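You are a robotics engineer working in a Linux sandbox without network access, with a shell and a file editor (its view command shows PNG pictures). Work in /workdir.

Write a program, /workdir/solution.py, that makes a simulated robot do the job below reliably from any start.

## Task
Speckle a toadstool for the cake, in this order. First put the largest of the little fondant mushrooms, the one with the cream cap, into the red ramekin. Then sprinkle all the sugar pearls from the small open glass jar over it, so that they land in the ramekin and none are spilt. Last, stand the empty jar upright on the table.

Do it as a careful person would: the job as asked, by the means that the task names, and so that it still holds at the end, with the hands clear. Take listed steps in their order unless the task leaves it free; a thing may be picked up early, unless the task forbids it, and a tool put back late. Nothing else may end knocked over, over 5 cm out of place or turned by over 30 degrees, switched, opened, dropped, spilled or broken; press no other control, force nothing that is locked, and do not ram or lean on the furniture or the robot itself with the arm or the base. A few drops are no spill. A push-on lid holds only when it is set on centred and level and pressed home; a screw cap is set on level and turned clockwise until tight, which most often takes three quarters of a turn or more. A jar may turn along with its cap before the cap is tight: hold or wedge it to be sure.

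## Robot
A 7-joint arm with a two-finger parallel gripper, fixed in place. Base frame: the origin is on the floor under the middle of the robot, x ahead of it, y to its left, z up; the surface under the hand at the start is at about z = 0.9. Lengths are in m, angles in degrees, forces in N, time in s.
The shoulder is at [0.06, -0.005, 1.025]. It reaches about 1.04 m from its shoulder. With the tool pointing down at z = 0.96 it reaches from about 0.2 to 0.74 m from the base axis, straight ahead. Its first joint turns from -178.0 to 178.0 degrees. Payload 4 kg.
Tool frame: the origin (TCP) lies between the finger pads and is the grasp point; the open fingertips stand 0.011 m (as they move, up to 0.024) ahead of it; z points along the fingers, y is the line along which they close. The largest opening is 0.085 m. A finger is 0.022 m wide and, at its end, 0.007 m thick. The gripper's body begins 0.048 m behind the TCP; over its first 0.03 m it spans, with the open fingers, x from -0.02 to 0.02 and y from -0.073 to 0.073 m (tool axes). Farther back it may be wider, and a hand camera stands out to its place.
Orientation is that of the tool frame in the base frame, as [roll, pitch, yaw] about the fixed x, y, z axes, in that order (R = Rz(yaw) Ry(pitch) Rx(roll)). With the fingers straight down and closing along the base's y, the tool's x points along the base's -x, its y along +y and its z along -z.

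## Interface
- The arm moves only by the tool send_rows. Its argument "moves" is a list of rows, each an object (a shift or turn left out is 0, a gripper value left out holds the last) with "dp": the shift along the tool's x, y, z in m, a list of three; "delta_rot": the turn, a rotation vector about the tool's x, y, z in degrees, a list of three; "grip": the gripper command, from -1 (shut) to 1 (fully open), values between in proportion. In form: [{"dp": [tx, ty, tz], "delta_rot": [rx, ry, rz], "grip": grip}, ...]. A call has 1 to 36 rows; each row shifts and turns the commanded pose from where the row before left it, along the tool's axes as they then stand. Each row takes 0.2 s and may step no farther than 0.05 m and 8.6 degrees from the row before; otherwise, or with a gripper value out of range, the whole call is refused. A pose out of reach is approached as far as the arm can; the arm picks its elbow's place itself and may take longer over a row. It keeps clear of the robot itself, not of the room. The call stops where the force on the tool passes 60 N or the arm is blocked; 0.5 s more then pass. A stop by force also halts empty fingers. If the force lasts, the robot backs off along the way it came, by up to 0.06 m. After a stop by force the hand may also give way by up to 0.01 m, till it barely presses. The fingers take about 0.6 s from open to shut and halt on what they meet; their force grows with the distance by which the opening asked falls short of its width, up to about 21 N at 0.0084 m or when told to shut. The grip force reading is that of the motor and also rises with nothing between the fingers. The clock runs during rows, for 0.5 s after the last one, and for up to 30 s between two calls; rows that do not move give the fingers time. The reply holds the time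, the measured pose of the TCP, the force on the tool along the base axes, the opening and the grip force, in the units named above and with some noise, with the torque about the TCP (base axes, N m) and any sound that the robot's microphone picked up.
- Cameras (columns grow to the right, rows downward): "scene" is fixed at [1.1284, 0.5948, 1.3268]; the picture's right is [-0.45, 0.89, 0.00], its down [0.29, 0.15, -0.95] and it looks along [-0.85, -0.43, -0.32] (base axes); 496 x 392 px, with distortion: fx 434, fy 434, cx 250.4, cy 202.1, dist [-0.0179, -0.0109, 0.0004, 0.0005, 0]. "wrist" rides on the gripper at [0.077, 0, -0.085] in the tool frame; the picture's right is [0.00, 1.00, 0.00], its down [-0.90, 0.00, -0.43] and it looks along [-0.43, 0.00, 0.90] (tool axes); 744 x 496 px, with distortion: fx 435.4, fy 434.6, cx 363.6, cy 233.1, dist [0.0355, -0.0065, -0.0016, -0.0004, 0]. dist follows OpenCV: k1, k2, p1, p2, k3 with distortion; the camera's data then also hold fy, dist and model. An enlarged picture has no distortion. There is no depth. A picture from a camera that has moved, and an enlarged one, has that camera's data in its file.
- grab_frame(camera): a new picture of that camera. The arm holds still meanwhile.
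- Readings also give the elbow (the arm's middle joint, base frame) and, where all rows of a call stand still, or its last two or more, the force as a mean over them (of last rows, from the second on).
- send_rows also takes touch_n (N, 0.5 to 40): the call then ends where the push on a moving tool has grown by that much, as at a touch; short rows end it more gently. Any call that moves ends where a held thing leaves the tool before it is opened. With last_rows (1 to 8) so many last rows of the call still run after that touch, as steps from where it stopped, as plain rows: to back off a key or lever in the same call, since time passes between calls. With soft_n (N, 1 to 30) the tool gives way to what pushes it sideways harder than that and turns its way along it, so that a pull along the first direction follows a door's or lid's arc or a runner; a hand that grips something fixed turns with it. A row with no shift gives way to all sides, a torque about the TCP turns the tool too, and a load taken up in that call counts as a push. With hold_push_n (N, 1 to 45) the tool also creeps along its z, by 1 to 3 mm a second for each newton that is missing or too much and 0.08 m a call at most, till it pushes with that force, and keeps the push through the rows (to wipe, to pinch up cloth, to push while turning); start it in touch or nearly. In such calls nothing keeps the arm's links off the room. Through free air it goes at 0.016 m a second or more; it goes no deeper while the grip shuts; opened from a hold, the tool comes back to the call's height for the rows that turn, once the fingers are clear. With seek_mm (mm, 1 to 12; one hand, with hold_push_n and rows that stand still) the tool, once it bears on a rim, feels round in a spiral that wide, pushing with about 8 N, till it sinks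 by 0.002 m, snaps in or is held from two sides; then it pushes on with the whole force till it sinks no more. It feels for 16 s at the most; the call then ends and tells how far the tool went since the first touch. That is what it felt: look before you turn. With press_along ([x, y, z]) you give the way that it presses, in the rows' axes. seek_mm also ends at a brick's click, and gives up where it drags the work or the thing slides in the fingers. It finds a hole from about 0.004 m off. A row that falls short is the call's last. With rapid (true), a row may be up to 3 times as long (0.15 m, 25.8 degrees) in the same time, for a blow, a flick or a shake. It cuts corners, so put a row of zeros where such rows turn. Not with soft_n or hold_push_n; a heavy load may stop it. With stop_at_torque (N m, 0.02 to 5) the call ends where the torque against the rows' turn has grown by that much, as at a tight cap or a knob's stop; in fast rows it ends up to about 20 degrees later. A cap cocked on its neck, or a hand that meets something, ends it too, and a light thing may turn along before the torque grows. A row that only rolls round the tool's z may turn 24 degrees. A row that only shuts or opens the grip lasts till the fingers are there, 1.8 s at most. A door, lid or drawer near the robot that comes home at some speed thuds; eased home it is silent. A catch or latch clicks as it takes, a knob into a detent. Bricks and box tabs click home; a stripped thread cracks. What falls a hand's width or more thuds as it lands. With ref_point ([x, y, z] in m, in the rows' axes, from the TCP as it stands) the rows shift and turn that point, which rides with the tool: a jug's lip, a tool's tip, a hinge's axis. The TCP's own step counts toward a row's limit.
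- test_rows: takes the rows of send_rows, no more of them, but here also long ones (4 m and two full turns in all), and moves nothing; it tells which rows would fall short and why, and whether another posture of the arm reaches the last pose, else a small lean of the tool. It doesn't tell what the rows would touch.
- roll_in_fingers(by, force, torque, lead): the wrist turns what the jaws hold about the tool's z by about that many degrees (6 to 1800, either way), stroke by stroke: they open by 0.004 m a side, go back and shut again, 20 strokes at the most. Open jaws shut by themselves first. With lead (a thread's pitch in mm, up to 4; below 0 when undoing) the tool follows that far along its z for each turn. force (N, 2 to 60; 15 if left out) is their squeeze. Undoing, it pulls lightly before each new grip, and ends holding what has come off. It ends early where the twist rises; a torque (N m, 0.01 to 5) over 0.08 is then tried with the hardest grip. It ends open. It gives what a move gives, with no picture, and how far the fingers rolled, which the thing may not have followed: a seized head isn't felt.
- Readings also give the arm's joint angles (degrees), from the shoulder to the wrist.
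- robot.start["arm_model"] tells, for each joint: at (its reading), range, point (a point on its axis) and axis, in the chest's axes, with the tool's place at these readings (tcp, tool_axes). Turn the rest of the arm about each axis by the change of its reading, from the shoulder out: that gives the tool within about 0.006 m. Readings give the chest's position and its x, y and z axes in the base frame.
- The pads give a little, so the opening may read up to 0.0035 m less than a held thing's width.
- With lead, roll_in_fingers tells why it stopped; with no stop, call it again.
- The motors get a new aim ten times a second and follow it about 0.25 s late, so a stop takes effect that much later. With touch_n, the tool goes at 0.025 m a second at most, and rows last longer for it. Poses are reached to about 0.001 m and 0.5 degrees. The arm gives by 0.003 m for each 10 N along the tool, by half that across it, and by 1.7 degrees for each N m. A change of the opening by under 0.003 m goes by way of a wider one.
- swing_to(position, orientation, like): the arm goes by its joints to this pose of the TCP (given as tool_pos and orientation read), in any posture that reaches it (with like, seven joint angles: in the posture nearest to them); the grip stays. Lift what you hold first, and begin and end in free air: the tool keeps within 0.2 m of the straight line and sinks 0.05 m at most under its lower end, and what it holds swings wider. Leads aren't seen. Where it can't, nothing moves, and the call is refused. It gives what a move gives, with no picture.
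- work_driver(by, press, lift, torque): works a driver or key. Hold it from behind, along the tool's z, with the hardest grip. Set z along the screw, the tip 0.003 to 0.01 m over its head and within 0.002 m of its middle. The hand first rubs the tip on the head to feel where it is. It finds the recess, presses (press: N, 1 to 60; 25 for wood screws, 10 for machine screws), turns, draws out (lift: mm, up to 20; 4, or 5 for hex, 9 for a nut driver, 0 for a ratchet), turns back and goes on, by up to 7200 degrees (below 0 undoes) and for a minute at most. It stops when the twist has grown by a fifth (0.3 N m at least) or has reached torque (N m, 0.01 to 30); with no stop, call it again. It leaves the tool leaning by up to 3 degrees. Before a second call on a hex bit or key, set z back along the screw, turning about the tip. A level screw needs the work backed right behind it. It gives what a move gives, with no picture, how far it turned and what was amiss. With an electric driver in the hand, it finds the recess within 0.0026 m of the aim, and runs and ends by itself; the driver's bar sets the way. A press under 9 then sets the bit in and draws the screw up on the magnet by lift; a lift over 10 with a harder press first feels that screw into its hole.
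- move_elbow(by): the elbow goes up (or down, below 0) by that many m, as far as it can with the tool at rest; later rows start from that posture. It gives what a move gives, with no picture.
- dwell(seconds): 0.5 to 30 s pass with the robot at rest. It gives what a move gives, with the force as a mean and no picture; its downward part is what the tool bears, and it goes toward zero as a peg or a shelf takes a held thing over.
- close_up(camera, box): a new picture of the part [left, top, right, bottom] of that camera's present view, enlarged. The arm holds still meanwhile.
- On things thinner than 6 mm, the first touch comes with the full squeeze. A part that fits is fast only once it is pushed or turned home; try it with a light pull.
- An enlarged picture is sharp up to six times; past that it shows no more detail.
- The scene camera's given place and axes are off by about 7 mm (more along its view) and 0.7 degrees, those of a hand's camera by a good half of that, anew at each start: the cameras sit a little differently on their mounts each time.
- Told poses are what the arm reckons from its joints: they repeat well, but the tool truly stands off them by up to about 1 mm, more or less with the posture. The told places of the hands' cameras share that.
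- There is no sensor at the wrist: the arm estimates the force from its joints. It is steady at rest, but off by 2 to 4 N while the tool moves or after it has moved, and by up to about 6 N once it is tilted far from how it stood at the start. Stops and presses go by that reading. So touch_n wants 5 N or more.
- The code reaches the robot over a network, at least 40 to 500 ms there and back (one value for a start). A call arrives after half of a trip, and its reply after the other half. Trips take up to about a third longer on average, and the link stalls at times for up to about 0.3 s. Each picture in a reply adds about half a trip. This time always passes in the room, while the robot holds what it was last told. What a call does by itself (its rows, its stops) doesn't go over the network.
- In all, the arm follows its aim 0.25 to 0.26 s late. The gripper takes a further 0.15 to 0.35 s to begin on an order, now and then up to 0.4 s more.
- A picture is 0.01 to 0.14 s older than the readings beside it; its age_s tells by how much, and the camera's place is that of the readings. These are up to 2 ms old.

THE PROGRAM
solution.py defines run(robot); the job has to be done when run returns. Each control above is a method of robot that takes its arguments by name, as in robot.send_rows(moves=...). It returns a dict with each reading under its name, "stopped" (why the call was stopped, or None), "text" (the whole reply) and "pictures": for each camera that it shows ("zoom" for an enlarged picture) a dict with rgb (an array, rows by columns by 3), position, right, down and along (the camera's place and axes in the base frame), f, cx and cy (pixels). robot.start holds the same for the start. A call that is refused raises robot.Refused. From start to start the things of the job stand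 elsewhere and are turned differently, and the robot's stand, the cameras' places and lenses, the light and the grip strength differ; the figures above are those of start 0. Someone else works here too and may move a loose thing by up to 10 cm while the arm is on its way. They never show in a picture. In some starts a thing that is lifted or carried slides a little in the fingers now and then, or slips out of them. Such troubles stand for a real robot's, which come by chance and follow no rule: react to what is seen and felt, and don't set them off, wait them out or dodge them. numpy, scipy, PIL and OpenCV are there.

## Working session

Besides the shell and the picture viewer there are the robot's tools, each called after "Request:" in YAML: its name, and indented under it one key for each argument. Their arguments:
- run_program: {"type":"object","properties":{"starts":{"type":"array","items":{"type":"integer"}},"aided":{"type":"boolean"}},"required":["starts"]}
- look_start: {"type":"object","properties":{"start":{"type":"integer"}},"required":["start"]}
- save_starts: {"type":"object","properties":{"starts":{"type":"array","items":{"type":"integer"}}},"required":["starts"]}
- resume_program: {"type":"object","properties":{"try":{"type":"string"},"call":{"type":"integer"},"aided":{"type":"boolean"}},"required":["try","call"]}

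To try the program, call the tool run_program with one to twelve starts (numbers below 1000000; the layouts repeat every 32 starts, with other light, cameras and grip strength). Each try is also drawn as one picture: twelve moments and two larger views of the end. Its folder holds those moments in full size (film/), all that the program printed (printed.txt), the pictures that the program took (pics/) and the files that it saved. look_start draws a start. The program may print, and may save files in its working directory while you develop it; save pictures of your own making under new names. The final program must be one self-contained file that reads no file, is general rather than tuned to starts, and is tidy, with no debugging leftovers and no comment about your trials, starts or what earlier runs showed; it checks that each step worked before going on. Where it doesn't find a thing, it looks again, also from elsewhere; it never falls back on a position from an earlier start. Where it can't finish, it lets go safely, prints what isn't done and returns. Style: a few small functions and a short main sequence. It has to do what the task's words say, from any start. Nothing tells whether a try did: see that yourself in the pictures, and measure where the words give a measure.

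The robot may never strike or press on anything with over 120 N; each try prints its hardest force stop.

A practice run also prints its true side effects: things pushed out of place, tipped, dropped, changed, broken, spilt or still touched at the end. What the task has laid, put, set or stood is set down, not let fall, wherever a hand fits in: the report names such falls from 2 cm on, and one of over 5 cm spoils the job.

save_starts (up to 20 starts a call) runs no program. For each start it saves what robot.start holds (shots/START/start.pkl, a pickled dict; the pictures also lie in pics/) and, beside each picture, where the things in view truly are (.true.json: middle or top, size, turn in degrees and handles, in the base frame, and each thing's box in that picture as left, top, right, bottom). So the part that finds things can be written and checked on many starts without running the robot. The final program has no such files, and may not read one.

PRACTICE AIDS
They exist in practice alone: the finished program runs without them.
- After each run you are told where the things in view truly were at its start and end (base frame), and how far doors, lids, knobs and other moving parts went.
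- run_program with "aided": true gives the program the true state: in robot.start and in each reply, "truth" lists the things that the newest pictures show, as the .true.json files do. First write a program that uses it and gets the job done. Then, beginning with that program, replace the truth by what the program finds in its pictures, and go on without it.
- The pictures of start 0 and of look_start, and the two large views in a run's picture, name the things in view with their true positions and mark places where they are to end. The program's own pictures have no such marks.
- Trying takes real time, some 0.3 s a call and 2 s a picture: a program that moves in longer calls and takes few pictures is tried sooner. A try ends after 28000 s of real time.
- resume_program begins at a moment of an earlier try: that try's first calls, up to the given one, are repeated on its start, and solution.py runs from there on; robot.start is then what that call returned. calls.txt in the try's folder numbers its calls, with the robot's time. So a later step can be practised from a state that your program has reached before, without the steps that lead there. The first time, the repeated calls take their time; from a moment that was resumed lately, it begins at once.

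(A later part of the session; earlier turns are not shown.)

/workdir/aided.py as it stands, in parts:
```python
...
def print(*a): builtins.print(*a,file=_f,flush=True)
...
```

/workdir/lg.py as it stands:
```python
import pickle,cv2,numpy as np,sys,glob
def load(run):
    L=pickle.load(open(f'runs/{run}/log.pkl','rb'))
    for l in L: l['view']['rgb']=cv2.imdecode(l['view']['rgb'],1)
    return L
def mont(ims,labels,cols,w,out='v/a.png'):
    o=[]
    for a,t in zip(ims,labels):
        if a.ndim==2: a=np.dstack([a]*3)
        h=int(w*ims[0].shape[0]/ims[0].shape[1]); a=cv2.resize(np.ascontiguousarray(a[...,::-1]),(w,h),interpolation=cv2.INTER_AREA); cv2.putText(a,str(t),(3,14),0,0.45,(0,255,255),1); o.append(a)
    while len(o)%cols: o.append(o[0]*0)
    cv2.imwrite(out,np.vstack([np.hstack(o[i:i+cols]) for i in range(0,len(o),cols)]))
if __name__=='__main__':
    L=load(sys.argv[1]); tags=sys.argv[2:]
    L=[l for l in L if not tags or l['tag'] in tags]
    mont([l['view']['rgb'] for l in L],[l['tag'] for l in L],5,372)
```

Request:
run_program:
  starts: [2,4,6,12,14,17,20,25,28,31]
  aided: true

```text
start 2: the program ran to its end; ended at 34 s after 24 calls; force stops 0; side effects: none; picture: runs/010_start2/film.png
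truly, at the start (base frame, m): fondant mushroom middle [0.506, 0.027, 0.913], turned -150.0 degrees; ramekin middle [0.628, 0.313, 0.923], turned 17.0 degrees; open jar of sugar pearls middle [0.315, -0.007, 0.942], turned 150.0 degrees; work table top [0.509, 0.396, 0.9], turned 135.0 degrees; chocolatey teaspoon middle [0.395, 0.115, 0.924], turned 119.0 degrees; ganache lump middle [0.347, 0.125, 0.921], turned -173.0 degrees; paint plate middle [0.341, 0.194, 0.91], turned 135.0 degrees; white chocolate button middle [0.556, 0.071, 0.904], turned 135.0 degrees; fondant mushroom middle [0.56, 0.047, 0.908], turned -39.0 degrees; white chocolate button middle [0.581, 0.096, 0.904], turned 135.0 degrees; white chocolate button middle [0.571, 0.068, 0.904], turned 135.0 degrees; white chocolate button middle [0.588, 0.066, 0.904], turned 135.0 degrees; fondant mushroom middle [0.545, 0.014, 0.907], turned 155.0 degrees; fine paintbrush middle [0.49, -0.022, 0.904], turned -170.0 degrees; blue plunger middle [0.607, 0.007, 0.931], slid to -0.0 (shut 0.0, open 0.005); white chocolate button middle [0.602, 0.055, 0.904], turned 135.0 degrees
truly, at the end (base frame, m): fondant mushroom middle [0.506, 0.027, 0.913], turned -150.0 degrees; ramekin middle [0.628, 0.313, 0.923], turned 17.0 degrees; open jar of sugar pearls middle [0.315, -0.007, 0.942], turned 150.0 degrees; work table top [0.509, 0.396, 0.9], turned 135.0 degrees; icing spatula middle [0.603, -0.217, 0.907], turned 74.0 degrees; icing lump middle [0.589, -0.17, 0.906], turned 74.0 degrees; toothpick middle [0.651, -0.169, 0.901], turned -149.0 degrees; phone middle [0.511, -0.154, 0.905], turned 128.0 degrees; fondant bracket fungus middle [0.679, -0.113, 0.903], turned 135.0 degrees; fondant bracket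 fungus middle [0.713, -0.124, 0.903], turned 135.0 degrees; fondant acorn middle [0.664, -0.069, 0.906], turned 135.0 degrees; fondant mushroom middle [0.592, -0.045, 0.91], turned -21.0 degrees; cling film scrap middle [0.819, -0.137, 0.905], its own corners [[0.849, -0.154, 0.918], [0.827, -0.1, 0.903], [0.785, -0.116, 0.904], [0.816, -0.17, 0.904]], 75% lying open; flower plunger mould middle [0.607, 0.007, 0.913], turned 135.0 degrees; fine paintbrush middle [0.49, -0.022, 0.904], turned -170.0 degrees; fondant mushroom middle [0.545, 0.014, 0.907], turned 155.0 degrees
truly, parts that move: blue plunger slides from 0 (shut) to 5 (open) mm: -0 at the start, -0 to -0 on the way, -0 at the end; phone side button slides from 0 (shut) to 1 (open) mm: -0 at the start, -0 to -0 on the way, -0 at the end

start 4: the program ran to its end; ended at 31 s after 24 calls; force stops 0; side effects: none; picture: runs/010_start4/film.png
truly, at the start (base frame, m): fondant mushroom middle [0.542, 0.062, 0.913], turned -150.0 degrees; ramekin middle [0.6, 0.369, 0.923], turned 98.0 degrees; open jar of sugar pearls middle [0.276, 0.073, 0.942], turned -54.0 degrees; work table top [0.544, 0.431, 0.9], turned 135.0 degrees; phone side button middle [0.502, -0.103, 0.905], slid to -0.0 (shut 0.0, open 0.001); phone middle [0.546, -0.118, 0.905], turned 128.0 degrees; fine paintbrush middle [0.526, 0.014, 0.904], turned -170.0 degrees; ganache lump middle [0.382, 0.16, 0.921], turned -173.0 degrees; chocolatey teaspoon middle [0.431, 0.15, 0.924], turned 119.0 degrees; icing lump middle [0.624, -0.135, 0.906], turned 74.0 degrees; fondant mushroom middle [0.58, 0.049, 0.907], turned 155.0 degrees; fondant mushroom middle [0.628, -0.01, 0.91], turned -21.0 degrees;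 white chocolate chunk middle [0.216, 0.144, 0.906], turned 147.0 degrees; icing spatula middle [0.638, -0.181, 0.907], turned 74.0 degrees; blue plunger middle [0.642, 0.042, 0.931], slid to -0.0 (shut 0.0, open 0.005); fondant mushroom middle [0.595, 0.083, 0.908], turned -39.0 degrees
truly, at the end (base frame, m): fondant mushroom middle [0.542, 0.062, 0.913], turned -150.0 degrees; ramekin middle [0.6, 0.369, 0.923], turned 98.0 degrees; open jar of sugar pearls middle [0.276, 0.073, 0.942], turned -54.0 degrees; icing spatula middle [0.638, -0.181, 0.907], turned 74.0 degrees; icing lump middle [0.624, -0.135, 0.906], turned 74.0 degrees; phone middle [0.546, -0.118, 0.905], turned 128.0 degrees; toothpick middle [0.686, -0.133, 0.901], turned -149.0 degrees; fondant bracket fungus middle [0.714, -0.078, 0.903], turned 135.0 degrees; fondant bracket fungus middle [0.749, -0.088, 0.903], turned 135.0 degrees; fondant acorn middle [0.7, -0.034, 0.906], turned 135.0 degrees; fondant mushroom middle [0.628, -0.01, 0.91], turned -21.0 degrees; blue plunger middle [0.642, 0.042, 0.931], slid to -0.0 (shut 0.0, open 0.005); fine paintbrush middle [0.526, 0.014, 0.904], turned -170.0 degrees; cling film scrap middle [0.854, -0.101, 0.905], its own corners [[0.884, -0.119, 0.918], [0.863, -0.065, 0.903], [0.821, -0.081, 0.904], [0.851, -0.135, 0.904]], 75% lying open; flower plunger mould middle [0.642, 0.042, 0.913], turned 135.0 degrees; fondant mushroom middle [0.58, 0.049, 0.907], turned 155.0 degrees
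truly, parts that move: phone side button slides from 0 (shut) to 1 (open) mm: -0 at the start, -0 to -0 on the way, -0 at the end; blue plunger slides from 0 (shut) to 5 (open) mm: -0 at the start, -0 to -0 on the way, -0 at the end

start 6: the program ran to its end; ended at 29 s after 24 calls; force stops 0; side effects: none; picture: runs/010_start6/film.png
truly, at the start (base frame, m): fondant mushroom middle [0.542, -0.009, 0.913], turned -150.0 degrees; ramekin middle [0.515, 0.292, 0.923], turned -116.0 degrees; open jar of sugar pearls middle [0.366, -0.04, 0.942], turned 40.0 degrees; work table top [0.544, 0.361, 0.9], turned 135.0 degrees; phone side button middle [0.502, -0.173, 0.905], slid to -0.0 (shut 0.0, open 0.001); fine paintbrush middle [0.526, -0.057, 0.904], turned -170.0 degrees; ganache lump middle [0.382, 0.089, 0.921], turned -173.0 degrees; chocolatey teaspoon middle [0.431, 0.079, 0.924], turned 119.0 degrees; phone middle [0.546, -0.189, 0.905], turned 128.0 degrees; white chocolate chunk middle [0.216, 0.073, 0.906], turned 147.0 degrees; fondant mushroom middle [0.58, -0.021, 0.907], turned 155.0 degrees; fondant mushroom middle [0.595, 0.012, 0.908], turned -39.0 degrees; paint plate middle [0.376, 0.159, 0.91], turned 135.0 degrees; fondant mushroom middle [0.628, -0.081, 0.91], turned -21.0 degrees; blue plunger middle [0.642, -0.028, 0.931], slid to -0.0 (shut 0.0, open 0.005); white chocolate button middle [0.591, 0.035, 0.904], turned 135.0 degrees
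truly, at the end (base frame, m): fondant mushroom middle [0.542, -0.009, 0.913], turned -150.0 degrees; ramekin middle [0.515, 0.292, 0.923], turned -116.0 degrees; open jar of sugar pearls middle [0.366, -0.04, 0.942], turned 40.0 degrees; work table top [0.544, 0.361, 0.9], turned 135.0 degrees; icing spatula middle [0.638, -0.252, 0.907], turned 74.0 degrees; icing lump middle [0.624, -0.205, 0.906], turned 74.0 degrees; phone middle [0.546, -0.189, 0.905], turned 128.0 degrees; toothpick middle [0.686, -0.204, 0.901], turned -149.0 degrees; fondant bracket fungus middle [0.714, -0.149, 0.903], turned 135.0 degrees; fondant mushroom middle [0.628, -0.081, 0.91], turned -21.0 degrees; fondant bracket fungus middle [0.749, -0.159, 0.903], turned 135.0 degrees; fondant acorn middle [0.7, -0.104, 0.906], turned 135.0 degrees; blue plunger middle [0.642, -0.028, 0.931], slid to -0.0 (shut 0.0, open 0.005); fine paintbrush middle [0.526, -0.057, 0.904], turned -170.0 degrees; flower plunger mould middle [0.642, -0.028, 0.913], turned 135.0 degrees; fondant mushroom middle [0.58, -0.021, 0.907], turned 155.0 degrees
truly, parts that move: phone side button slides from 0 (shut) to 1 (open) mm: -0 at the start, -0 to -0 on the way, -0 at the end; blue plunger slides from 0 (shut) to 5 (open) mm: -0 at the start, -0 to -0 on the way, -0 at the end

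start 12: the program ran to its end; ended at 28 s after 24 calls; force stops 0; side effects: none; picture: runs/010_start12/film.png
truly, at the start (base frame, m): fondant mushroom middle [0.471, -0.009, 0.913], turned -150.0 degrees; ramekin middle [0.52, 0.187, 0.923], turned 148.0 degrees; open jar of sugar pearls middle [0.296, -0.093, 0.942], turned -56.0 degrees; work table top [0.474, 0.361, 0.9], turned 135.0 degrees; unpainted meringue drop middle [0.205, 0.269, 0.909], turned 146.0 degrees; unpainted meringue mushroom cap middle [0.262, 0.334, 0.91], turned 137.0 degrees; unpainted meringue drop middle [0.187, 0.313, 0.909], turned 147.0 degrees; wide paintbrush middle [0.178, 0.247, 0.909], turned 63.0 degrees; unpainted meringue drop middle [0.207, 0.358, 0.908], turned 129.0 degrees; meringue stem middle [0.171, 0.321, 0.906], turned 139.0 degrees; unpainted meringue drop middle [0.155, 0.268, 0.912], turned 143.0 degrees; unpainted meringue drop middle [0.189, 0.228, 0.91], turned 131.0 degrees; unpainted meringue drop middle [0.174, 0.369, 0.912], turned 123.0 degrees; meringue stem middle [0.276, 0.381, 0.908], turned 137.0 degrees; unpainted meringue drop middle [0.309, 0.363, 0.909], turned 144.0 degrees; unpainted meringue mushroom cap middle [0.237, 0.407, 0.91], turned 125.0 degrees
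truly, at the end (base frame, m): fondant mushroom middle [0.471, -0.009, 0.913], turned -150.0 degrees; ramekin middle [0.52, 0.187, 0.923], turned 148.0 degrees; open jar of sugar pearls middle [0.296, -0.093, 0.942], turned -56.0 degrees; work table top [0.474, 0.361, 0.9], turned 135.0 degrees; icing spatula middle [0.567, -0.252, 0.907], turned 74.0 degrees; toothpick middle [0.615, -0.204, 0.901], turned -149.0 degrees; icing lump middle [0.553, -0.205, 0.906], turned 74.0 degrees; fondant bracket fungus middle [0.643, -0.149, 0.903], turned 135.0 degrees; fondant bracket fungus middle [0.678, -0.159, 0.903], turned 135.0 degrees; fondant acorn middle [0.629, -0.104, 0.906], turned 135.0 degrees; phone middle [0.475, -0.189, 0.905], turned 128.0 degrees; fondant mushroom middle [0.557, -0.081, 0.91], turned -21.0 degrees; cling film scrap middle [0.783, -0.172, 0.905], its own corners [[0.814, -0.19, 0.918], [0.792, -0.136, 0.903], [0.75, -0.152, 0.904], [0.781, -0.206, 0.904]], 75% lying open; blue plunger middle [0.571, -0.028, 0.931], slid to -0.0 (shut 0.0, open 0.005); flower plunger mould middle [0.571, -0.028, 0.913], turned 135.0 degrees; silicone leaf mould middle [0.709, -0.023, 0.908]
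truly, parts that move: phone side button slides from 0 (shut) to 1 (open) mm: -0 at the start, -0 to -0 on the way, -0 at the end; blue plunger slides from 0 (shut) to 5 (open) mm: -0 at the start, -0 to -0 on the way, -0 at the end

start 14: the program ran to its end; ended at 31 s after 24 calls; force stops 0; side effects: none; picture: runs/010_start14/film.png
truly, at the start (base frame, m): fondant mushroom middle [0.506, -0.044, 0.913], turned -150.0 degrees; ramekin middle [0.614, 0.201, 0.923], turned -39.0 degrees; open jar of sugar pearls middle [0.403, -0.197, 0.942], turned 36.0 degrees; work table top [0.509, 0.325, 0.9], turned 135.0 degrees; chocolatey teaspoon middle [0.395, 0.044, 0.924], turned 119.0 degrees; paint plate middle [0.341, 0.124, 0.91], turned 135.0 degrees; ganache lump middle [0.347, 0.054, 0.921], turned -173.0 degrees; unpainted meringue drop middle [0.344, 0.328, 0.909], turned 144.0 degrees; unpainted meringue mushroom cap middle [0.297, 0.299, 0.91], turned 137.0 degrees; unpainted meringue drop middle [0.383, 0.362, 0.909], turned 144.0 degrees; unpainted meringue drop middle [0.241, 0.234, 0.909], turned 146.0 degrees; meringue stem middle [0.312, 0.346, 0.908], turned 137.0 degrees; wide paintbrush middle [0.214, 0.212, 0.909], turned 63.0 degrees; unpainted meringue mushroom cap middle [0.338, 0.379, 0.911], turned 139.0 degrees; white chocolate button middle [0.581, 0.026, 0.904], turned 135.0 degrees; unpainted meringue mushroom cap middle [0.38, 0.403, 0.91], turned 133.0 degrees
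truly, at the end (base frame, m): fondant mushroom middle [0.506, -0.044, 0.913], turned -150.0 degrees; ramekin middle [0.614, 0.201, 0.923], turned -39.0 degrees; open jar of sugar pearls middle [0.403, -0.197, 0.942], turned 36.0 degrees; work table top [0.509, 0.325, 0.9], turned 135.0 degrees; icing lump middle [0.589, -0.241, 0.906], turned 74.0 degrees; icing spatula middle [0.603, -0.287, 0.907], turned 74.0 degrees; toothpick middle [0.651, -0.239, 0.901], turned -149.0 degrees; fondant bracket fungus middle [0.679, -0.184, 0.903], turned 135.0 degrees; phone middle [0.511, -0.225, 0.905], turned 128.0 degrees; fondant acorn middle [0.664, -0.14, 0.906], turned 135.0 degrees; fondant bracket fungus middle [0.713, -0.195, 0.903], turned 135.0 degrees; fondant mushroom middle [0.592, -0.116, 0.91], turned -21.0 degrees; blue plunger middle [0.607, -0.064, 0.931], slid to -0.0 (shut 0.0, open 0.005); flower plunger mould middle [0.607, -0.064, 0.913], turned 135.0 degrees; fondant mushroom middle [0.545, -0.057, 0.907], turned 155.0 degrees; fine paintbrush middle [0.49, -0.092, 0.904], turned -170.0 degrees
truly, parts that move: blue plunger slides from 0 (shut) to 5 (open) mm: -0 at the start, -0 to -0 on the way, -0 at the end; phone side button slides from 0 (shut) to 1 (open) mm: -0 at the start, -0 to -0 on the way, -0 at the end

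start 17: the program ran to its end; ended at 30 s after 24 calls; force stops 0; side effects: none; picture: runs/010_start17/film.png
truly, at the start (base frame, m): fondant mushroom middle [0.506, 0.027, 0.913], turned -150.0 degrees; ramekin middle [0.569, 0.282, 0.923], turned -62.0 degrees; open jar of sugar pearls middle [0.33, -0.013, 0.942], turned -68.0 degrees; work table top [0.509, 0.396, 0.9], turned 135.0 degrees; ganache lump middle [0.347, 0.125, 0.921], turned -173.0 degrees; chocolatey teaspoon middle [0.395, 0.115, 0.924], turned 119.0 degrees; paint plate middle [0.341, 0.194, 0.91], turned 135.0 degrees; fine paintbrush middle [0.49, -0.022, 0.904], turned -170.0 degrees; fondant mushroom middle [0.56, 0.047, 0.908], turned -39.0 degrees; fondant mushroom middle [0.545, 0.014, 0.907], turned 155.0 degrees; white chocolate button middle [0.556, 0.071, 0.904], turned 135.0 degrees; white chocolate chunk middle [0.181, 0.109, 0.906], turned 147.0 degrees; white chocolate button middle [0.571, 0.068, 0.904], turned 135.0 degrees; blue plunger middle [0.607, 0.007, 0.931], slid to -0.0 (shut 0.0, open 0.005); white chocolate button middle [0.581, 0.096, 0.904], turned 135.0 degrees; white chocolate button middle [0.588, 0.066, 0.904], turned 135.0 degrees
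truly, at the end (base frame, m): fondant mushroom middle [0.506, 0.027, 0.913], turned -150.0 degrees; ramekin middle [0.569, 0.282, 0.923], turned -62.0 degrees; open jar of sugar pearls middle [0.33, -0.013, 0.942], turned -68.0 degrees; work table top [0.509, 0.396, 0.9], turned 135.0 degrees; icing spatula middle [0.603, -0.217, 0.907], turned 74.0 degrees; icing lump middle [0.589, -0.17, 0.906], turned 74.0 degrees; toothpick middle [0.651, -0.169, 0.901], turned -149.0 degrees; phone middle [0.511, -0.154, 0.905], turned 128.0 degrees; fondant bracket fungus middle [0.679, -0.113, 0.903], turned 135.0 degrees; fondant bracket fungus middle [0.713, -0.124, 0.903], turned 135.0 degrees; fondant acorn middle [0.664, -0.069, 0.906], turned 135.0 degrees; fondant mushroom middle [0.592, -0.045, 0.91], turned -21.0 degrees; blue plunger middle [0.607, 0.007, 0.931], slid to -0.0 (shut 0.0, open 0.005); cling film scrap middle [0.819, -0.137, 0.905], its own corners [[0.849, -0.154, 0.918], [0.827, -0.1, 0.903], [0.785, -0.116, 0.904], [0.816, -0.17, 0.904]], 75% lying open; flower plunger mould middle [0.607, 0.007, 0.913], turned 135.0 degrees; fine paintbrush middle [0.49, -0.022, 0.904], turned -170.0 degrees
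truly, parts that move: blue plunger slides from 0 (shut) to 5 (open) mm: -0 at the start, -0 to -0 on the way, -0 at the end; phone side button slides from 0 (shut) to 1 (open) mm: -0 at the start, -0 to -0 on the way, -0 at the end

start 20: the program ran to its end; ended at 30 s after 24 calls; force stops 0; side effects: none; picture: runs/010_start20/film.png
truly, at the start (base frame, m): fondant mushroom middle [0.577, 0.027, 0.913], turned -150.0 degrees; ramekin middle [0.536, 0.341, 0.923], turned 17.0 degrees; open jar of sugar pearls middle [0.31, 0.04, 0.942], turned 38.0 degrees; work table top [0.58, 0.396, 0.9], turned 135.0 degrees; phone side button middle [0.537, -0.138, 0.905], slid to -0.0 (shut 0.0, open 0.001); phone middle [0.581, -0.154, 0.905], turned 128.0 degrees; fine paintbrush middle [0.561, -0.022, 0.904], turned -170.0 degrees; ganache lump middle [0.418, 0.125, 0.921], turned -173.0 degrees; white chocolate chunk middle [0.252, 0.109, 0.906], turned 147.0 degrees; chocolatey teaspoon middle [0.466, 0.115, 0.924], turned 119.0 degrees
truly, at the end (base frame, m): fondant mushroom middle [0.577, 0.027, 0.913], turned -150.0 degrees; ramekin middle [0.536, 0.341, 0.923], turned 17.0 degrees; open jar of sugar pearls middle [0.31, 0.04, 0.942], turned 38.0 degrees; work table top [0.58, 0.396, 0.9], turned 135.0 degrees; icing spatula middle [0.673, -0.217, 0.907], turned 74.0 degrees; icing lump middle [0.66, -0.17, 0.906], turned 74.0 degrees; phone middle [0.581, -0.154, 0.905], turned 128.0 degrees; phone side button middle [0.537, -0.138, 0.905], slid to -0.0 (shut 0.0, open 0.001); toothpick middle [0.721, -0.169, 0.901], turned -149.0 degrees; fondant bracket fungus middle [0.749, -0.113, 0.903], turned 135.0 degrees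; fondant mushroom middle [0.663, -0.045, 0.91], turned -21.0 degrees; fondant bracket fungus middle [0.784, -0.124, 0.903], turned 135.0 degrees; fondant acorn middle [0.735, -0.069, 0.906], turned 135.0 degrees; fine paintbrush middle [0.561, -0.022, 0.904], turned -170.0 degrees; blue plunger middle [0.677, 0.007, 0.931], slid to -0.0 (shut 0.0, open 0.005); fondant mushroom middle [0.615, 0.014, 0.907], turned 155.0 degrees
truly, parts that move: phone side button slides from 0 (shut) to 1 (open) mm: -0 at the start, -0 to -0 on the way, -0 at the end; blue plunger slides from 0 (shut) to 5 (open) mm: -0 at the start, -0 to -0 on the way, -0 at the end

start 25: the program ran to its end; ended at 29 s after 24 calls; force stops 0; side effects: none; picture: runs/010_start25/film.png
truly, at the start (base frame, m): fondant mushroom middle [0.542, -0.009, 0.913], turned -150.0 degrees; ramekin middle [0.53, 0.344, 0.923], turned -124.0 degrees; open jar of sugar pearls middle [0.561, 0.145, 0.942], turned 54.0 degrees; work table top [0.544, 0.361, 0.9], turned 135.0 degrees; ganache lump middle [0.382, 0.089, 0.921], turned -173.0 degrees; chocolatey teaspoon middle [0.431, 0.079, 0.924], turned 119.0 degrees; fine paintbrush middle [0.526, -0.057, 0.904], turned -170.0 degrees; paint plate middle [0.376, 0.159, 0.91], turned 135.0 degrees; white chocolate chunk middle [0.216, 0.073, 0.906], turned 147.0 degrees; fondant mushroom middle [0.58, -0.021, 0.907], turned 155.0 degrees; phone side button middle [0.502, -0.173, 0.905], slid to -0.0 (shut 0.0, open 0.001); fondant mushroom middle [0.595, 0.012, 0.908], turned -39.0 degrees; white chocolate button middle [0.591, 0.035, 0.904], turned 135.0 degrees; blue plunger middle [0.642, -0.028, 0.931], slid to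 -0.0 (shut 0.0, open 0.005); white chocolate button middle [0.606, 0.032, 0.904], turned 135.0 degrees; phone middle [0.546, -0.189, 0.905], turned 128.0 degrees
truly, at the end (base frame, m): fondant mushroom middle [0.542, -0.009, 0.913], turned -150.0 degrees; ramekin middle [0.53, 0.344, 0.923], turned -124.0 degrees; open jar of sugar pearls middle [0.561, 0.145, 0.942], turned 54.0 degrees; work table top [0.544, 0.361, 0.9], turned 135.0 degrees; icing spatula middle [0.638, -0.252, 0.907], turned 74.0 degrees; icing lump middle [0.624, -0.205, 0.906], turned 74.0 degrees; phone middle [0.546, -0.189, 0.905], turned 128.0 degrees; toothpick middle [0.686, -0.204, 0.901], turned -149.0 degrees; fondant bracket fungus middle [0.714, -0.149, 0.903], turned 135.0 degrees; fondant mushroom middle [0.628, -0.081, 0.91], turned -21.0 degrees; fondant acorn middle [0.7, -0.104, 0.906], turned 135.0 degrees; fondant bracket fungus middle [0.749, -0.159, 0.903], turned 135.0 degrees; blue plunger middle [0.642, -0.028, 0.931], slid to -0.0 (shut 0.0, open 0.005); fine paintbrush middle [0.526, -0.057, 0.904], turned -170.0 degrees; flower plunger mould middle [0.642, -0.028, 0.913], turned 135.0 degrees; fondant mushroom middle [0.58, -0.021, 0.907], turned 155.0 degrees
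truly, parts that move: phone side button slides from 0 (shut) to 1 (open) mm: -0 at the start, -0 to -0 on the way, -0 at the end; blue plunger slides from 0 (shut) to 5 (open) mm: -0 at the start, -0 to -0 on the way, -0 at the end

start 28: the program ran to its end; ended at 29 s after 24 calls; force stops 0; side effects: none; picture: runs/010_start28/film.png
truly, at the start (base frame, m): fondant mushroom middle [0.511, 0.273, 0.913], turned 75.0 degrees; ramekin middle [0.691, -0.146, 0.923], turned 152.0 degrees; open jar of sugar pearls middle [0.703, 0.438, 0.942], turned -91.0 degrees; work table top [0.77, 0.01, 0.9], turned 0.0 degrees; silicone leaf mould middle [0.332, 0.115, 0.908]; blue plunger middle [0.426, 0.216, 0.931], slid to -0.0 (shut 0.0, open 0.005); baking paper sheet middle [0.382, 0.12, 0.9], its own corners [[0.219, -0.07, 0.9], [0.545, -0.07, 0.904], [0.545, 0.31, 0.9], [0.219, 0.31, 0.9]], 100% lying open; grey fondant lump middle [0.271, 0.034, 0.914], turned 0.0 degrees; flower plunger mould middle [0.426, 0.216, 0.913], turned 0.0 degrees; fondant acorn middle [0.331, 0.229, 0.906], turned 0.0 degrees; cling film scrap middle [0.492, 0.106, 0.903], its own corners [[0.473, 0.065, 0.906], [0.537, 0.109, 0.901], [0.507, 0.146, 0.907], [0.447, 0.104, 0.907]], 92% lying open; white chocolate button middle [0.463, 0.185, 0.904], turned 0.0 degrees; white chocolate button middle [0.451, 0.202, 0.904], turned 0.0 degrees; white chocolate button middle [0.481, 0.188, 0.904], turned 0.0 degrees; fondant mushroom middle [0.399, 0.263, 0.91], turned -156.0 degrees; white chocolate button middle [0.507, 0.171, 0.904], turned 0.0 degrees
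truly, at the end (base frame, m): fondant mushroom middle [0.511, 0.273, 0.913], turned 75.0 degrees; ramekin middle [0.691, -0.146, 0.923], turned 152.0 degrees; open jar of sugar pearls middle [0.703, 0.438, 0.942], turned -91.0 degrees; work table top [0.77, 0.01, 0.9], turned 0.0 degrees; cling film scrap middle [0.492, 0.106, 0.903], its own corners [[0.473, 0.065, 0.906], [0.537, 0.109, 0.901], [0.507, 0.146, 0.907], [0.447, 0.104, 0.907]], 92% lying open
truly, parts that move: blue plunger slides from 0 (shut) to 5 (open) mm: -0 at the start, -0 to -0 on the way, -0 at the end; phone side button slides from 0 (shut) to 1 (open) mm: -0 at the start, -0 to -0 on the way, -0 at the end

start 31: the program ran to its end; ended at 36 s after 24 calls; force stops 0; side effects: none; picture: runs/010_start31/film.png
truly, at the start (base frame, m): fondant mushroom middle [0.542, -0.009, 0.913], turned -150.0 degrees; ramekin middle [0.713, 0.334, 0.923], turned 151.0 degrees; open jar of sugar pearls middle [0.325, -0.006, 0.942], turned 55.0 degrees; work table top [0.544, 0.361, 0.9], turned 135.0 degrees; ganache lump middle [0.382, 0.089, 0.921], turned -173.0 degrees; chocolatey teaspoon middle [0.431, 0.079, 0.924], turned 119.0 degrees; paint plate middle [0.376, 0.159, 0.91], turned 135.0 degrees; white chocolate chunk middle [0.216, 0.073, 0.906], turned 147.0 degrees; unpainted meringue drop middle [0.26, 0.228, 0.91], turned 131.0 degrees; wide paintbrush middle [0.249, 0.247, 0.909], turned 63.0 degrees; unpainted meringue drop middle [0.276, 0.269, 0.909], turned 146.0 degrees; unpainted meringue drop middle [0.225, 0.268, 0.912], turned 143.0 degrees; fine paintbrush middle [0.526, -0.057, 0.904], turned -170.0 degrees; meringue stem middle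 [0.173, 0.24, 0.909], turned 141.0 degrees; white chocolate button middle [0.591, 0.035, 0.904], turned 135.0 degrees; fondant mushroom middle [0.595, 0.012, 0.908], turned -39.0 degrees
truly, at the end (base frame, m): fondant mushroom middle [0.542, -0.009, 0.913], turned -150.0 degrees; ramekin middle [0.713, 0.334, 0.923], turned 151.0 degrees; open jar of sugar pearls middle [0.325, -0.006, 0.942], turned 55.0 degrees; work table top [0.544, 0.361, 0.9], turned 135.0 degrees; icing spatula middle [0.638, -0.252, 0.907], turned 74.0 degrees; icing lump middle [0.624, -0.205, 0.906], turned 74.0 degrees; phone middle [0.546, -0.189, 0.905], turned 128.0 degrees; toothpick middle [0.686, -0.204, 0.901], turned -149.0 degrees; fondant bracket fungus middle [0.714, -0.149, 0.903], turned 135.0 degrees; fondant mushroom middle [0.628, -0.081, 0.91], turned -21.0 degrees; fondant bracket fungus middle [0.749, -0.159, 0.903], turned 135.0 degrees; fondant acorn middle [0.7, -0.104, 0.906], turned 135.0 degrees; blue plunger middle [0.642, -0.028, 0.931], slid to -0.0 (shut 0.0, open 0.005); fine paintbrush middle [0.526, -0.057, 0.904], turned -170.0 degrees; flower plunger mould middle [0.642, -0.028, 0.913], turned 135.0 degrees; fondant mushroom middle [0.58, -0.021, 0.907], turned 155.0 degrees
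truly, parts that move: phone side button slides from 0 (shut) to 1 (open) mm: -0 at the start, -0 to -0 on the way, -0 at the end; blue plunger slides from 0 (shut) to 5 (open) mm: -0 at the start, -0 to -0 on the way, -0 at the end
```

```bash
cd /workdir && cat > P.py <<'E'
import itertools
import cv2
import numpy as np
from scipy import ndimage, optimize
from scipy.spatial.transform import Rotation
TABLE=0.9; UP=np.array([0,0,1.]); SHOULDER=np.array([0.06,0,0])

class View:
    def __init__(self, picture, mount, opening):
        self.mount = mount
        self.told = np.array(picture['position']), np.column_stack([picture[k] for k in ('right', 'down', 'along')])
        self.f = np.array([picture['f'], picture.get('fy', picture['f'])])
        self.c = np.array([picture['cx'], picture['cy']])
        matrix = np.array([[self.f[0], 0, self.c[0]], [0, self.f[1], self.c[1]], [0, 0, 1]])
        self.rgb = cv2.undistort(picture['rgb'], matrix, np.array(picture.get('dist', [0.0] * 5)))
        v, u = np.indices(self.rgb.shape[:2])
        x, y = (u - self.c[0]) / self.f[0], (v - self.c[1]) / self.f[1]
        inside = ndimage.minimum_filter(self.rgb.any(axis=2), 7, mode='constant')
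        self.clear = inside & ((y < 0.09) | ((abs(x) < 0.3) & (opening > 0.08)))
    @property
    def pose(self):
        eye, axes = self.told
        return eye + axes @ self.mount[:3], axes @ Rotation.from_rotvec(self.mount[3:]).as_matrix()
    def pixels(self, points):
        eye, axes = self.pose
        local = (points - eye) @ axes
        return (local[..., :2] / np.maximum(local[..., 2:], 1e-3) * self.f + self.c).astype(np.float32)
    def rays(self, pixels):
        return np.c_[(pixels - self.c) / self.f, np.ones(len(pixels))] @ self.pose[1].T
    def sample(self, image, points):
        return cv2.remap(image.astype(np.float32), self.pixels(points), None, cv2.INTER_LINEAR)

def meet(a, b, pa, pb):
    ra, rb, base = a.rays(pa), b.rays(pb), b.pose[0] - a.pose[0]
    normal = np.cross(ra, rb)
    size = np.linalg.norm(normal, axis=1)
    along = np.sum(np.cross(base, rb) * normal, axis=1) / size ** 2
    return normal @ base / size, a.pose[0][2] + along * ra[:, 2] - TABLE

def calibrate(views, mount, dbg=False):
    sift = cv2.SIFT_create(1500, contrastThreshold=0.01, enable_precise_upscale=True)
    marks = [(v, *sift.detectAndCompute(cv2.cvtColor(v.rgb, cv2.COLOR_RGB2GRAY), v.clear.astype(np.uint8))) for v in views]
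    pairs = []
    for (a, ka, da), (b, kb, db) in itertools.combinations(marks, 2):
        if da is None or db is None or np.linalg.norm(a.pose[0] - b.pose[0]) > 0.3:
            continue
        found = cv2.BFMatcher(crossCheck=True).match(da, db)
        pa, pb = np.array([ka[m.queryIdx].pt for m in found]), np.array([kb[m.trainIdx].pt for m in found])
        gap, height = meet(a, b, pa, pb)
        good = (abs(gap) < 0.008) & (abs(height - 0.01) < 0.03)
        pairs.append((a, b, pa[good], pb[good]))
    def misfit(x):
        mount[:] = x
        return np.concatenate([meet(*p)[0] for p in pairs] + [x * 0.1, ]) / 0.0004
    mount[:] = optimize.least_squares(misfit, mount.copy(), loss='cauchy', x_scale=0.003).x
    return pairs
E
cat > t5.py <<'E'
import lg,time,sys
from P import *
for s in (2,4,6,12,14,17,20,25,28,31):
    L=lg.load(f'010_start{s}'); mount=np.zeros(6); V=[View(l['view'],mount,l['opening']) for l in L]
    t=time.time(); pairs=calibrate(V,mount)
    g,h=np.concatenate([meet(*p) for p in pairs],axis=1); ok=abs(g)<0.0006
    hist,e=np.histogram(h[ok],np.arange(-0.02,0.04,0.0005)); hs=ndimage.gaussian_filter1d(hist*1.,1.5)
    print(s,'n',len(g),ok.sum(),'gap',np.round(np.median(abs(g))*1000,2),'mode',round((e[hs.argmax()]+0.00025)*1000,1),'pct',np.round(np.percentile(h[ok],[5,15,30,50])*1000,1),np.round(mount[:3]*1000,1),np.round(np.degrees(mount[3:]),2),round(time.time()-t,1))
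E
python3 t5.py
```

```text
2 n 1049 592 gap 0.48 mode 7.3 pct [2.  3.5 5.4 7.4] [1.4 3.5 0. ] [0.55 0.12 0.5 ] 2.3
4 n 813 557 gap 0.29 mode 9.3 pct [ 3.9  5.4  8.8 14.3] [ 0.7  1.8 -2. ] [-0.39  0.32 -0.34] 1.6
6 n 1234 787 gap 0.37 mode 11.8 pct [ 6.1  9.  11.6 14.3] [-0.1 -0.2 -4.7] [-0.84  0.41  0.  ] 2.4
12 n 1404 993 gap 0.31 mode 8.8 pct [ 4.4  5.9  8.2 10. ] [ -0.1   2.7 -10.4] [0.6  0.25 0.25] 1.8
14 n 1501 1098 gap 0.26 mode 0.8 pct [-4.5 -2.8 -0.1  2.6] [-0.4  1.5 10.2] [ 0.11  0.22 -0.16] 1.8
17 n 1319 747 gap 0.52 mode 3.8 pct [-0.2  2.1  3.5  5.1] [ 0.7  2.1 -6.8] [ 0.4   0.14 -0.2 ] 2.6
20 n 924 625 gap 0.31 mode 2.8 pct [-2.2 -0.8  1.8  3.1] [-1.6  0.2 -3.2] [-0.38 -0.03 -0.3 ] 2.2
25 n 1398 891 gap 0.4 mode 8.3 pct [ 3.2  6.1  8.5 14.6] [ 0.9  2.  -5.5] [-0.37 -0.05  0.04] 2.4
28 n 914 560 gap 0.45 mode 3.3 pct [0.7 1.9 3.5 6.6] [-0.9  0.   0.3] [0.05 0.81 0.07] 1.7
31 n 1377 981 gap 0.28 mode 11.3 pct [ 6.2  8.8 11.2 14.8] [ 1.8  2.6 -1.9] [-0.34  0.22 -0.7 ] 1.9
```

```bash
cd /workdir && python3 - <<'E'
s=open('P.py').read()
s=s[:s.index('def calibrate')]+'''
def blur(image, sigma):
    return cv2.GaussianBlur(image, (0, 0), sigma)

def grid(centre, half, cell, height):
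    steps = np.arange(-round(half / cell), round(half / cell) + 1) * cell
    return np.stack(np.broadcast_arrays(centre[0] + steps[None, :], centre[1] + steps[:, None], TABLE + height), -1)

def grain(view, points):
    grey = view.sample(view.rgb.mean(axis=2), points)
    detail = blur(grey, 1) - blur(grey, 4)
    return np.clip(128 + 40 * detail / np.sqrt(blur(detail ** 2, 5) + 0.1), 0, 255).astype(np.uint8)

def shared_marks(a, b):
    points = grid((a.pose[0] + b.pose[0]) / 2, 0.25, 0.001, 0)
    both = ndimage.minimum_filter(a.sample(a.clear, points) * b.sample(b.clear, points), 31, mode='constant')
    start = np.float32(np.argwhere(both[::14, ::14] > 0.9)[:, ::-1] * 14)
    if len(start) < 20:
        return None
    one, two = grain(a, points), grain(b, points)
    there = cv2.calcOpticalFlowPyrLK(one, two, start, None, winSize=(31, 31), maxLevel=2)[0]
    back, _, error = cv2.calcOpticalFlowPyrLK(two, one, there, None, winSize=(31, 31), maxLevel=2)
    good = (np.linalg.norm(back - start, axis=1) < 0.3) & (error[:, 0] < ERR)
    place = lambda pixels: points[0, 0] + 0.001 * np.c_[pixels[good], np.zeros(good.sum())]
    return a, b, a.pixels(place(start)), b.pixels(place(there))
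ERR=22
def calibrate(views, mount):
    pairs = [shared_marks(a, b) for a, b in itertools.combinations(views, 2) if np.linalg.norm(a.pose[0] - b.pose[0]) < 0.3]
    pairs = [p for p in pairs if p]
    def misfit(x):
        mount[:] = x
        gap, height = np.concatenate([meet(*p) for p in pairs], axis=1)
        return np.r_[gap, height * 0.4, np.repeat(x * PRIOR, 30)]
    for scale in (0.002, 0.0005):
        mount[:] = optimize.least_squares(misfit, mount.copy(), loss='cauchy', f_scale=scale, x_scale=0.003).x
    return pairs
PRIOR=np.array([0.1,0.1,0.1,0.05,0.05,0.05])
'''
open('P.py','w').write(s)
E
python3 t5.py
```

```text
2 n 1447 1051 gap 0.32 mode -1.2 pct [-2.2 -1.4 -0.7  1.9] [0.3 2.1 2.9] [0.51 0.24 0.46] 3.2
4 n 2320 1866 gap 0.25 mode -0.2 pct [-1.2 -0.7 -0.4  0.1] [0.2 2.1 1.4] [-0.18  0.31 -0.42] 2.9
6 n 2131 1433 gap 0.4 mode -0.7 pct [-2.4 -1.5 -0.7  0.7] [-0.6  0.3  0.8] [-0.31  0.47  0.04] 2.9
12 n 2896 2387 gap 0.26 mode -0.2 pct [-1.6 -1.  -0.4  0.1] [-0.3  1.3 -6.5] [0.66 0.23 0.22] 2.9
14 n 2601 2144 gap 0.23 mode -0.2 pct [-1.5 -0.8 -0.4  0.2] [0.  2.3 7. ] [ 0.11  0.15 -0.15] 2.9
17 n 2471 1626 gap 0.41 mode -0.2 pct [-2.5 -1.5 -0.8  0. ] [ 1.7 -1.6 -6.4] [-0.03 -0.01 -0.21] 2.8
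20 n 2539 2101 gap 0.24 mode -0.2 pct [-1.2 -0.7 -0.3  0.1] [-1.5  1.7 -4.5] [-0.21 -0.04 -0.28] 2.8
25 n 1821 1307 gap 0.36 mode -1.2 pct [-2.1 -1.4 -0.7  2.6] [ 0.7  2.1 -2.7] [-0.07 -0.03  0.02] 3.1
28 n 2714 1678 gap 0.44 mode -0.2 pct [-2.3 -1.2 -0.5 -0. ] [-0.1 -0.5  1.8] [0.11 0.69 0.08] 2.7
31 n 2493 1943 gap 0.3 mode -0.2 pct [-1.5 -0.9 -0.4  0.3] [1.7 2.3 3.1] [-0.06  0.17 -0.77] 2.9
```

```bash
cd /workdir && cat >> P.py <<'E'

def logs(view):
    return np.moveaxis(np.log(blur(view.rgb.astype(np.float32), 0.7) + 8), 2, 0)
def redness(view):
    r, g, b = logs(view)
    return r - 1.5 * g + 0.5 * b
def creaminess(view):
    r, g, b = logs(view)
    y = 2.5 * g - b - 1.5 * r
    return y - np.median(y[view.clear])
E
cat > D.py <<'E'
import lg,pickle,os,numpy as np
import P
M,K,J='fondant mushroom','ramekin','open jar of sugar pearls'
S10=[f'010_start{s}' for s in (2,4,6,12,14,17,20,25,28,31)]
S8=['007_start0','007_start3']+[f'008_start{s}' for s in (1,4,5,10,14,17,21,22,25,28,30,31)]
def get(run,redo=False):
    L=lg.load(run); mount=np.zeros(6)
    for l in L: l['v']=P.View(l['view'],mount,l['opening'])
    f=f'runs/{run}/mount.npy'
    if os.path.exists(f) and not redo: mount[:]=np.load(f)
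    else: P.calibrate([l['v'] for l in L if l['tag']=='survey'],mount); np.save(f,mount)
    return L
E
cat > t6.py <<'E'
from D import *; from P import *
ims=[];lab=[]
for run in S10[:2]+S10[-1:]+S10[5:6]:
    L=get(run); T=L[-1]['truth']
    for n,h,feat,lo,hi in((K,0.045,redness,0,1),(M,0.015,creaminess,-0.15,0.3),(J,0.02,None,0,0)):
        c=np.array(T[n]['centre']); g=grid(c,0.06,0.0005,h)
        V=sorted([l['v'] for l in L if l['v'].sample(l['v'].clear,g).mean()>0.9],key=lambda v:np.linalg.norm(v.pose[0]-c))
        for v in (V[0],V[-1]):
            ims.append(v.sample(v.rgb,g).astype('u1')); lab.append(run[4:])
            if feat: ims.append(np.clip((v.sample(feat(v),g)-lo)/(hi-lo)*255,0,255).astype('u1')); lab.append(len(V))
lg.mont(ims,lab,10,186)
E
python3 t6.py
```

```text
Traceback (most recent call last):
  File "/workdir/t6.py", line 8, in <module>
    for v in (V[0],V[-1]):
              ~^^^
IndexError: list index out of range
```

View /workdir/v/a.png

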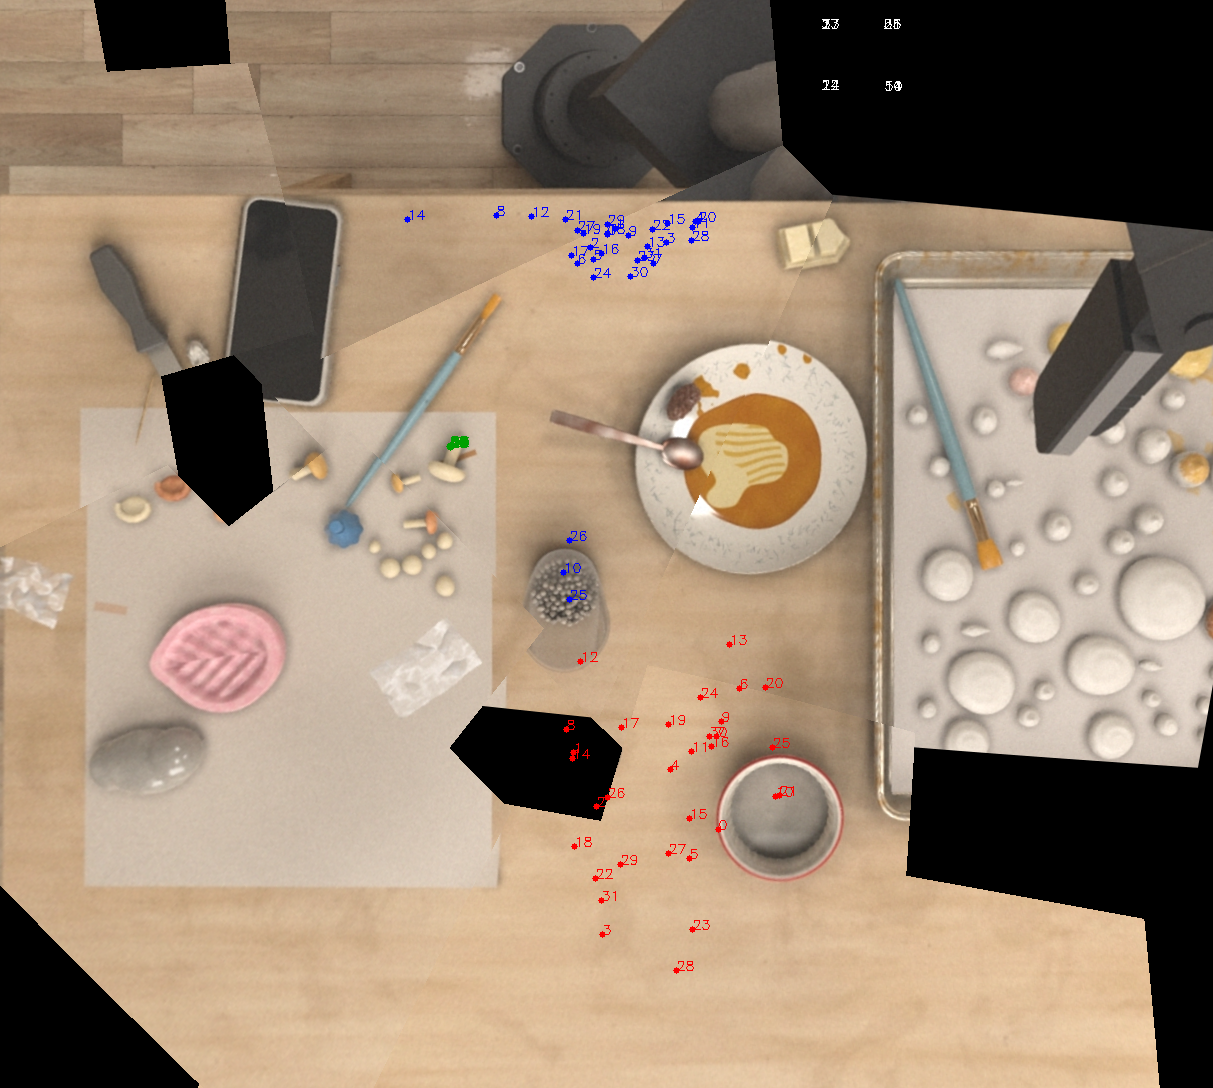

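```bash
cd /workdir && sed -i 's/g).mean()>0.9\]/g)[60:180,60:180].mean()>0.8]/' t6.py && python3 t6.py && python3 - <<'E'
import sys; sys.path.insert(0,'/workdir')
from D import *; from P import *
L=get(S10[0]); g=grid([0.5,0.1],0.45,0.03,0.02)
n=sum((l['v'].sample(l['v'].clear,g)>0.5)*1 for l in L)
for r,y in zip(n[::-1],g[::-1,0,1]): print(f'{y:5.2f}',''.join(map(str,r)))
E
```

```text
Traceback (most recent call last):
  File "/workdir/t6.py", line 8, in <module>
    for v in (V[0],V[-1]):
              ~^^^
IndexError: list index out of range
```

View /workdir/v/a.png

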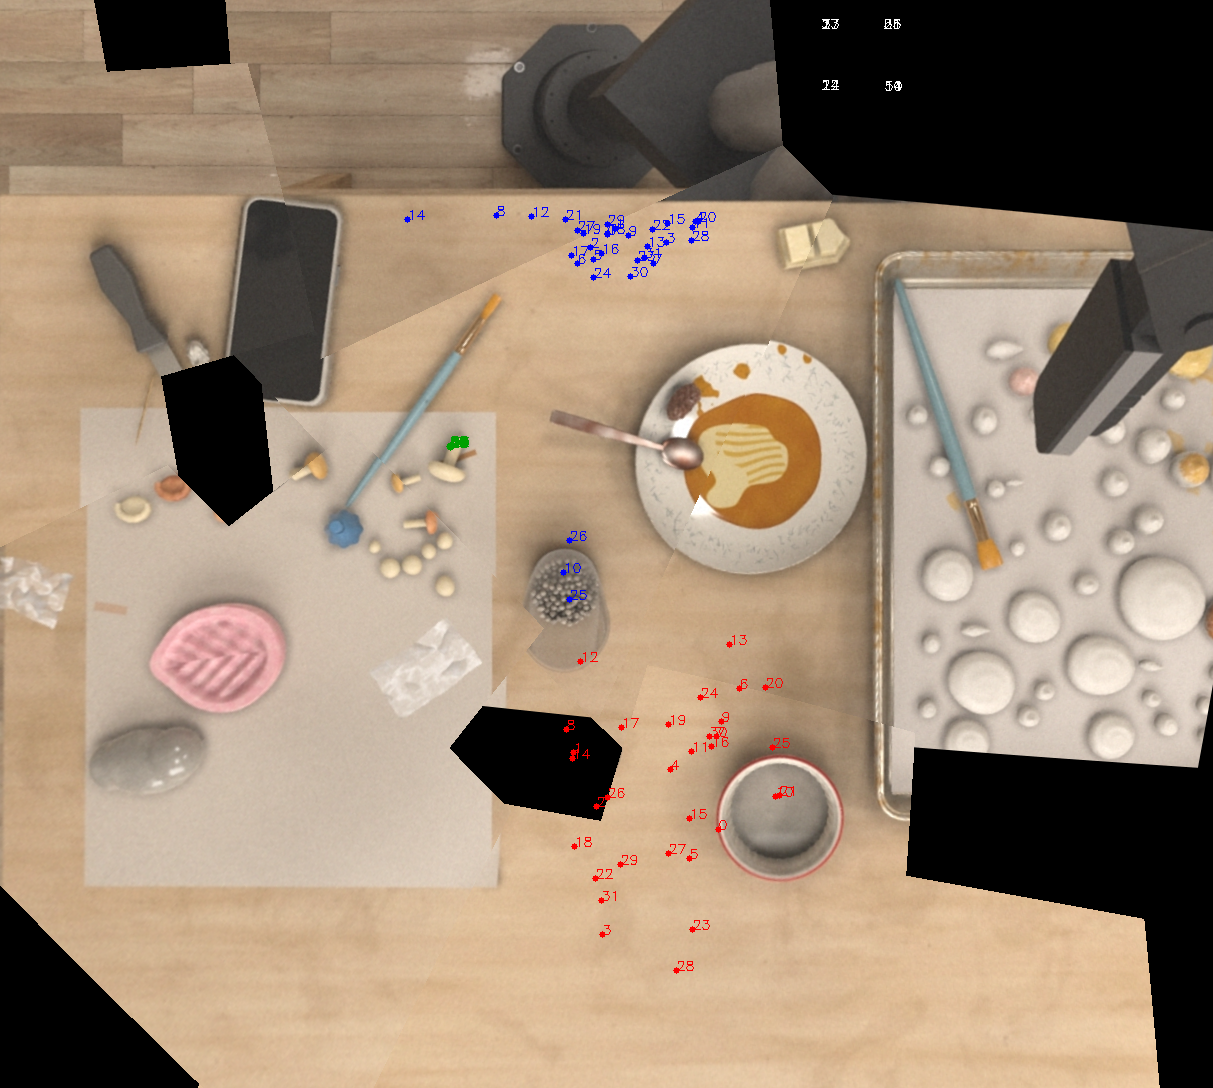

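```bash
cd /workdir && python3 - <<'E'
from D import *; from P import *
L=get(S10[0]); g=grid([0.5,0.1],0.45,0.03,0.02)
print(L[0]['v'].mount, L[0]['v'].clear.mean(), L[0]['opening'], {k:v['centre'] for k,v in L[-1]['truth'].items()})
n=sum((l['v'].sample(l['v'].clear,g)>0.5)*1 for l in L)
for r,y in zip(n[::-1],g[::-1,0,1]): print(f'{y:5.2f}',''.join(map(str,r)))
for r in S10:
    L=get(r); print(r,[sum(int(l['v'].sample(l['v'].clear,np.array([[t['centre']]]))[0,0]>0.5) for l in L) for t in L[-1]['truth'].values()],L[0]['v'].f,L[0]['v'].rgb.shape)
E
```

```text
[0.00028979 0.00211726 0.00290866 0.00884492 0.00417942 0.00803935] 0.674801638917794 0.0853 {'fondant mushroom': [0.506, 0.027, 0.913], 'ramekin': [0.628, 0.313, 0.923], 'open jar of sugar pearls': [0.315, -0.007, 0.942]}
 0.55 0000001111110011111111221100000
 0.52 0000011111111011111112222100000
 0.49 0000011111111111111222222210000
 0.46 0011101111111222122222222220000
 0.43 0111110111112233321222222221000
 0.40 1111111011133333332222222222100
 0.37 1111111112213333333222222222100
 0.34 1111122332222333332122222222110
 0.31 1111123333322233322222222222100
 0.28 0011123333332223233322222211100
 0.25 0001123333333223333322233222211
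 0.22 0011113333444222433331122222221
 0.19 0011111344554432444432222222221
 0.16 0111122244544433344332222222221
 0.13 1122222225444433243333222222222
 0.10 1222222214444443233222122222222
 0.07 1223333113444443223333122222222
 0.04 0123433222456532233333222222222
 0.01 0024442222455532233333212222222
-0.02 0023433222444442244333213222221
-0.05 0123332214444443144433222222110
-0.08 1123222224544443444444122222221
-0.11 1122222224555444334333222222221
-0.14 0111111233345532233222322222221
-0.17 0011111333344322333333222222221
-0.20 0001111333333322333332222222220
-0.23 0000111333333223333331222222220
-0.26 0001111233332223333321222222210
-0.29 0001111222322223333321222222210
-0.32 0011111222122122233221112222210
-0.35 0111111111111111110221111111010
010_start2 [2, 1, 2] [435.4 434.6] (496, 744, 3)
010_start4 [2, 1, 1] [435.4 434.6] (496, 744, 3)
010_start6 [2, 3, 4] [435.4 434.6] (496, 744, 3)
010_start12 [4, 3, 2] [435.4 434.6] (496, 744, 3)
010_start14 [3, 4, 3] [435.4 434.6] (496, 744, 3)
010_start17 [3, 3, 2] [435.4 434.6] (496, 744, 3)
010_start20 [3, 3, 2] [435.4 434.6] (496, 744, 3)
010_start25 [2, 3, 4] [435.4 434.6] (496, 744, 3)
010_start28 [2, 1, 2] [435.4 434.6] (496, 744, 3)
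010_start31 [2, 2, 2] [435.4 434.6] (496, 744, 3)
```

```bash
cd /workdir && sed -i 's/\[60:180,60:180\].mean()>0.8\]/[120,120]>0.5]/' t6.py && python3 t6.py
```

```text
(no output)
```

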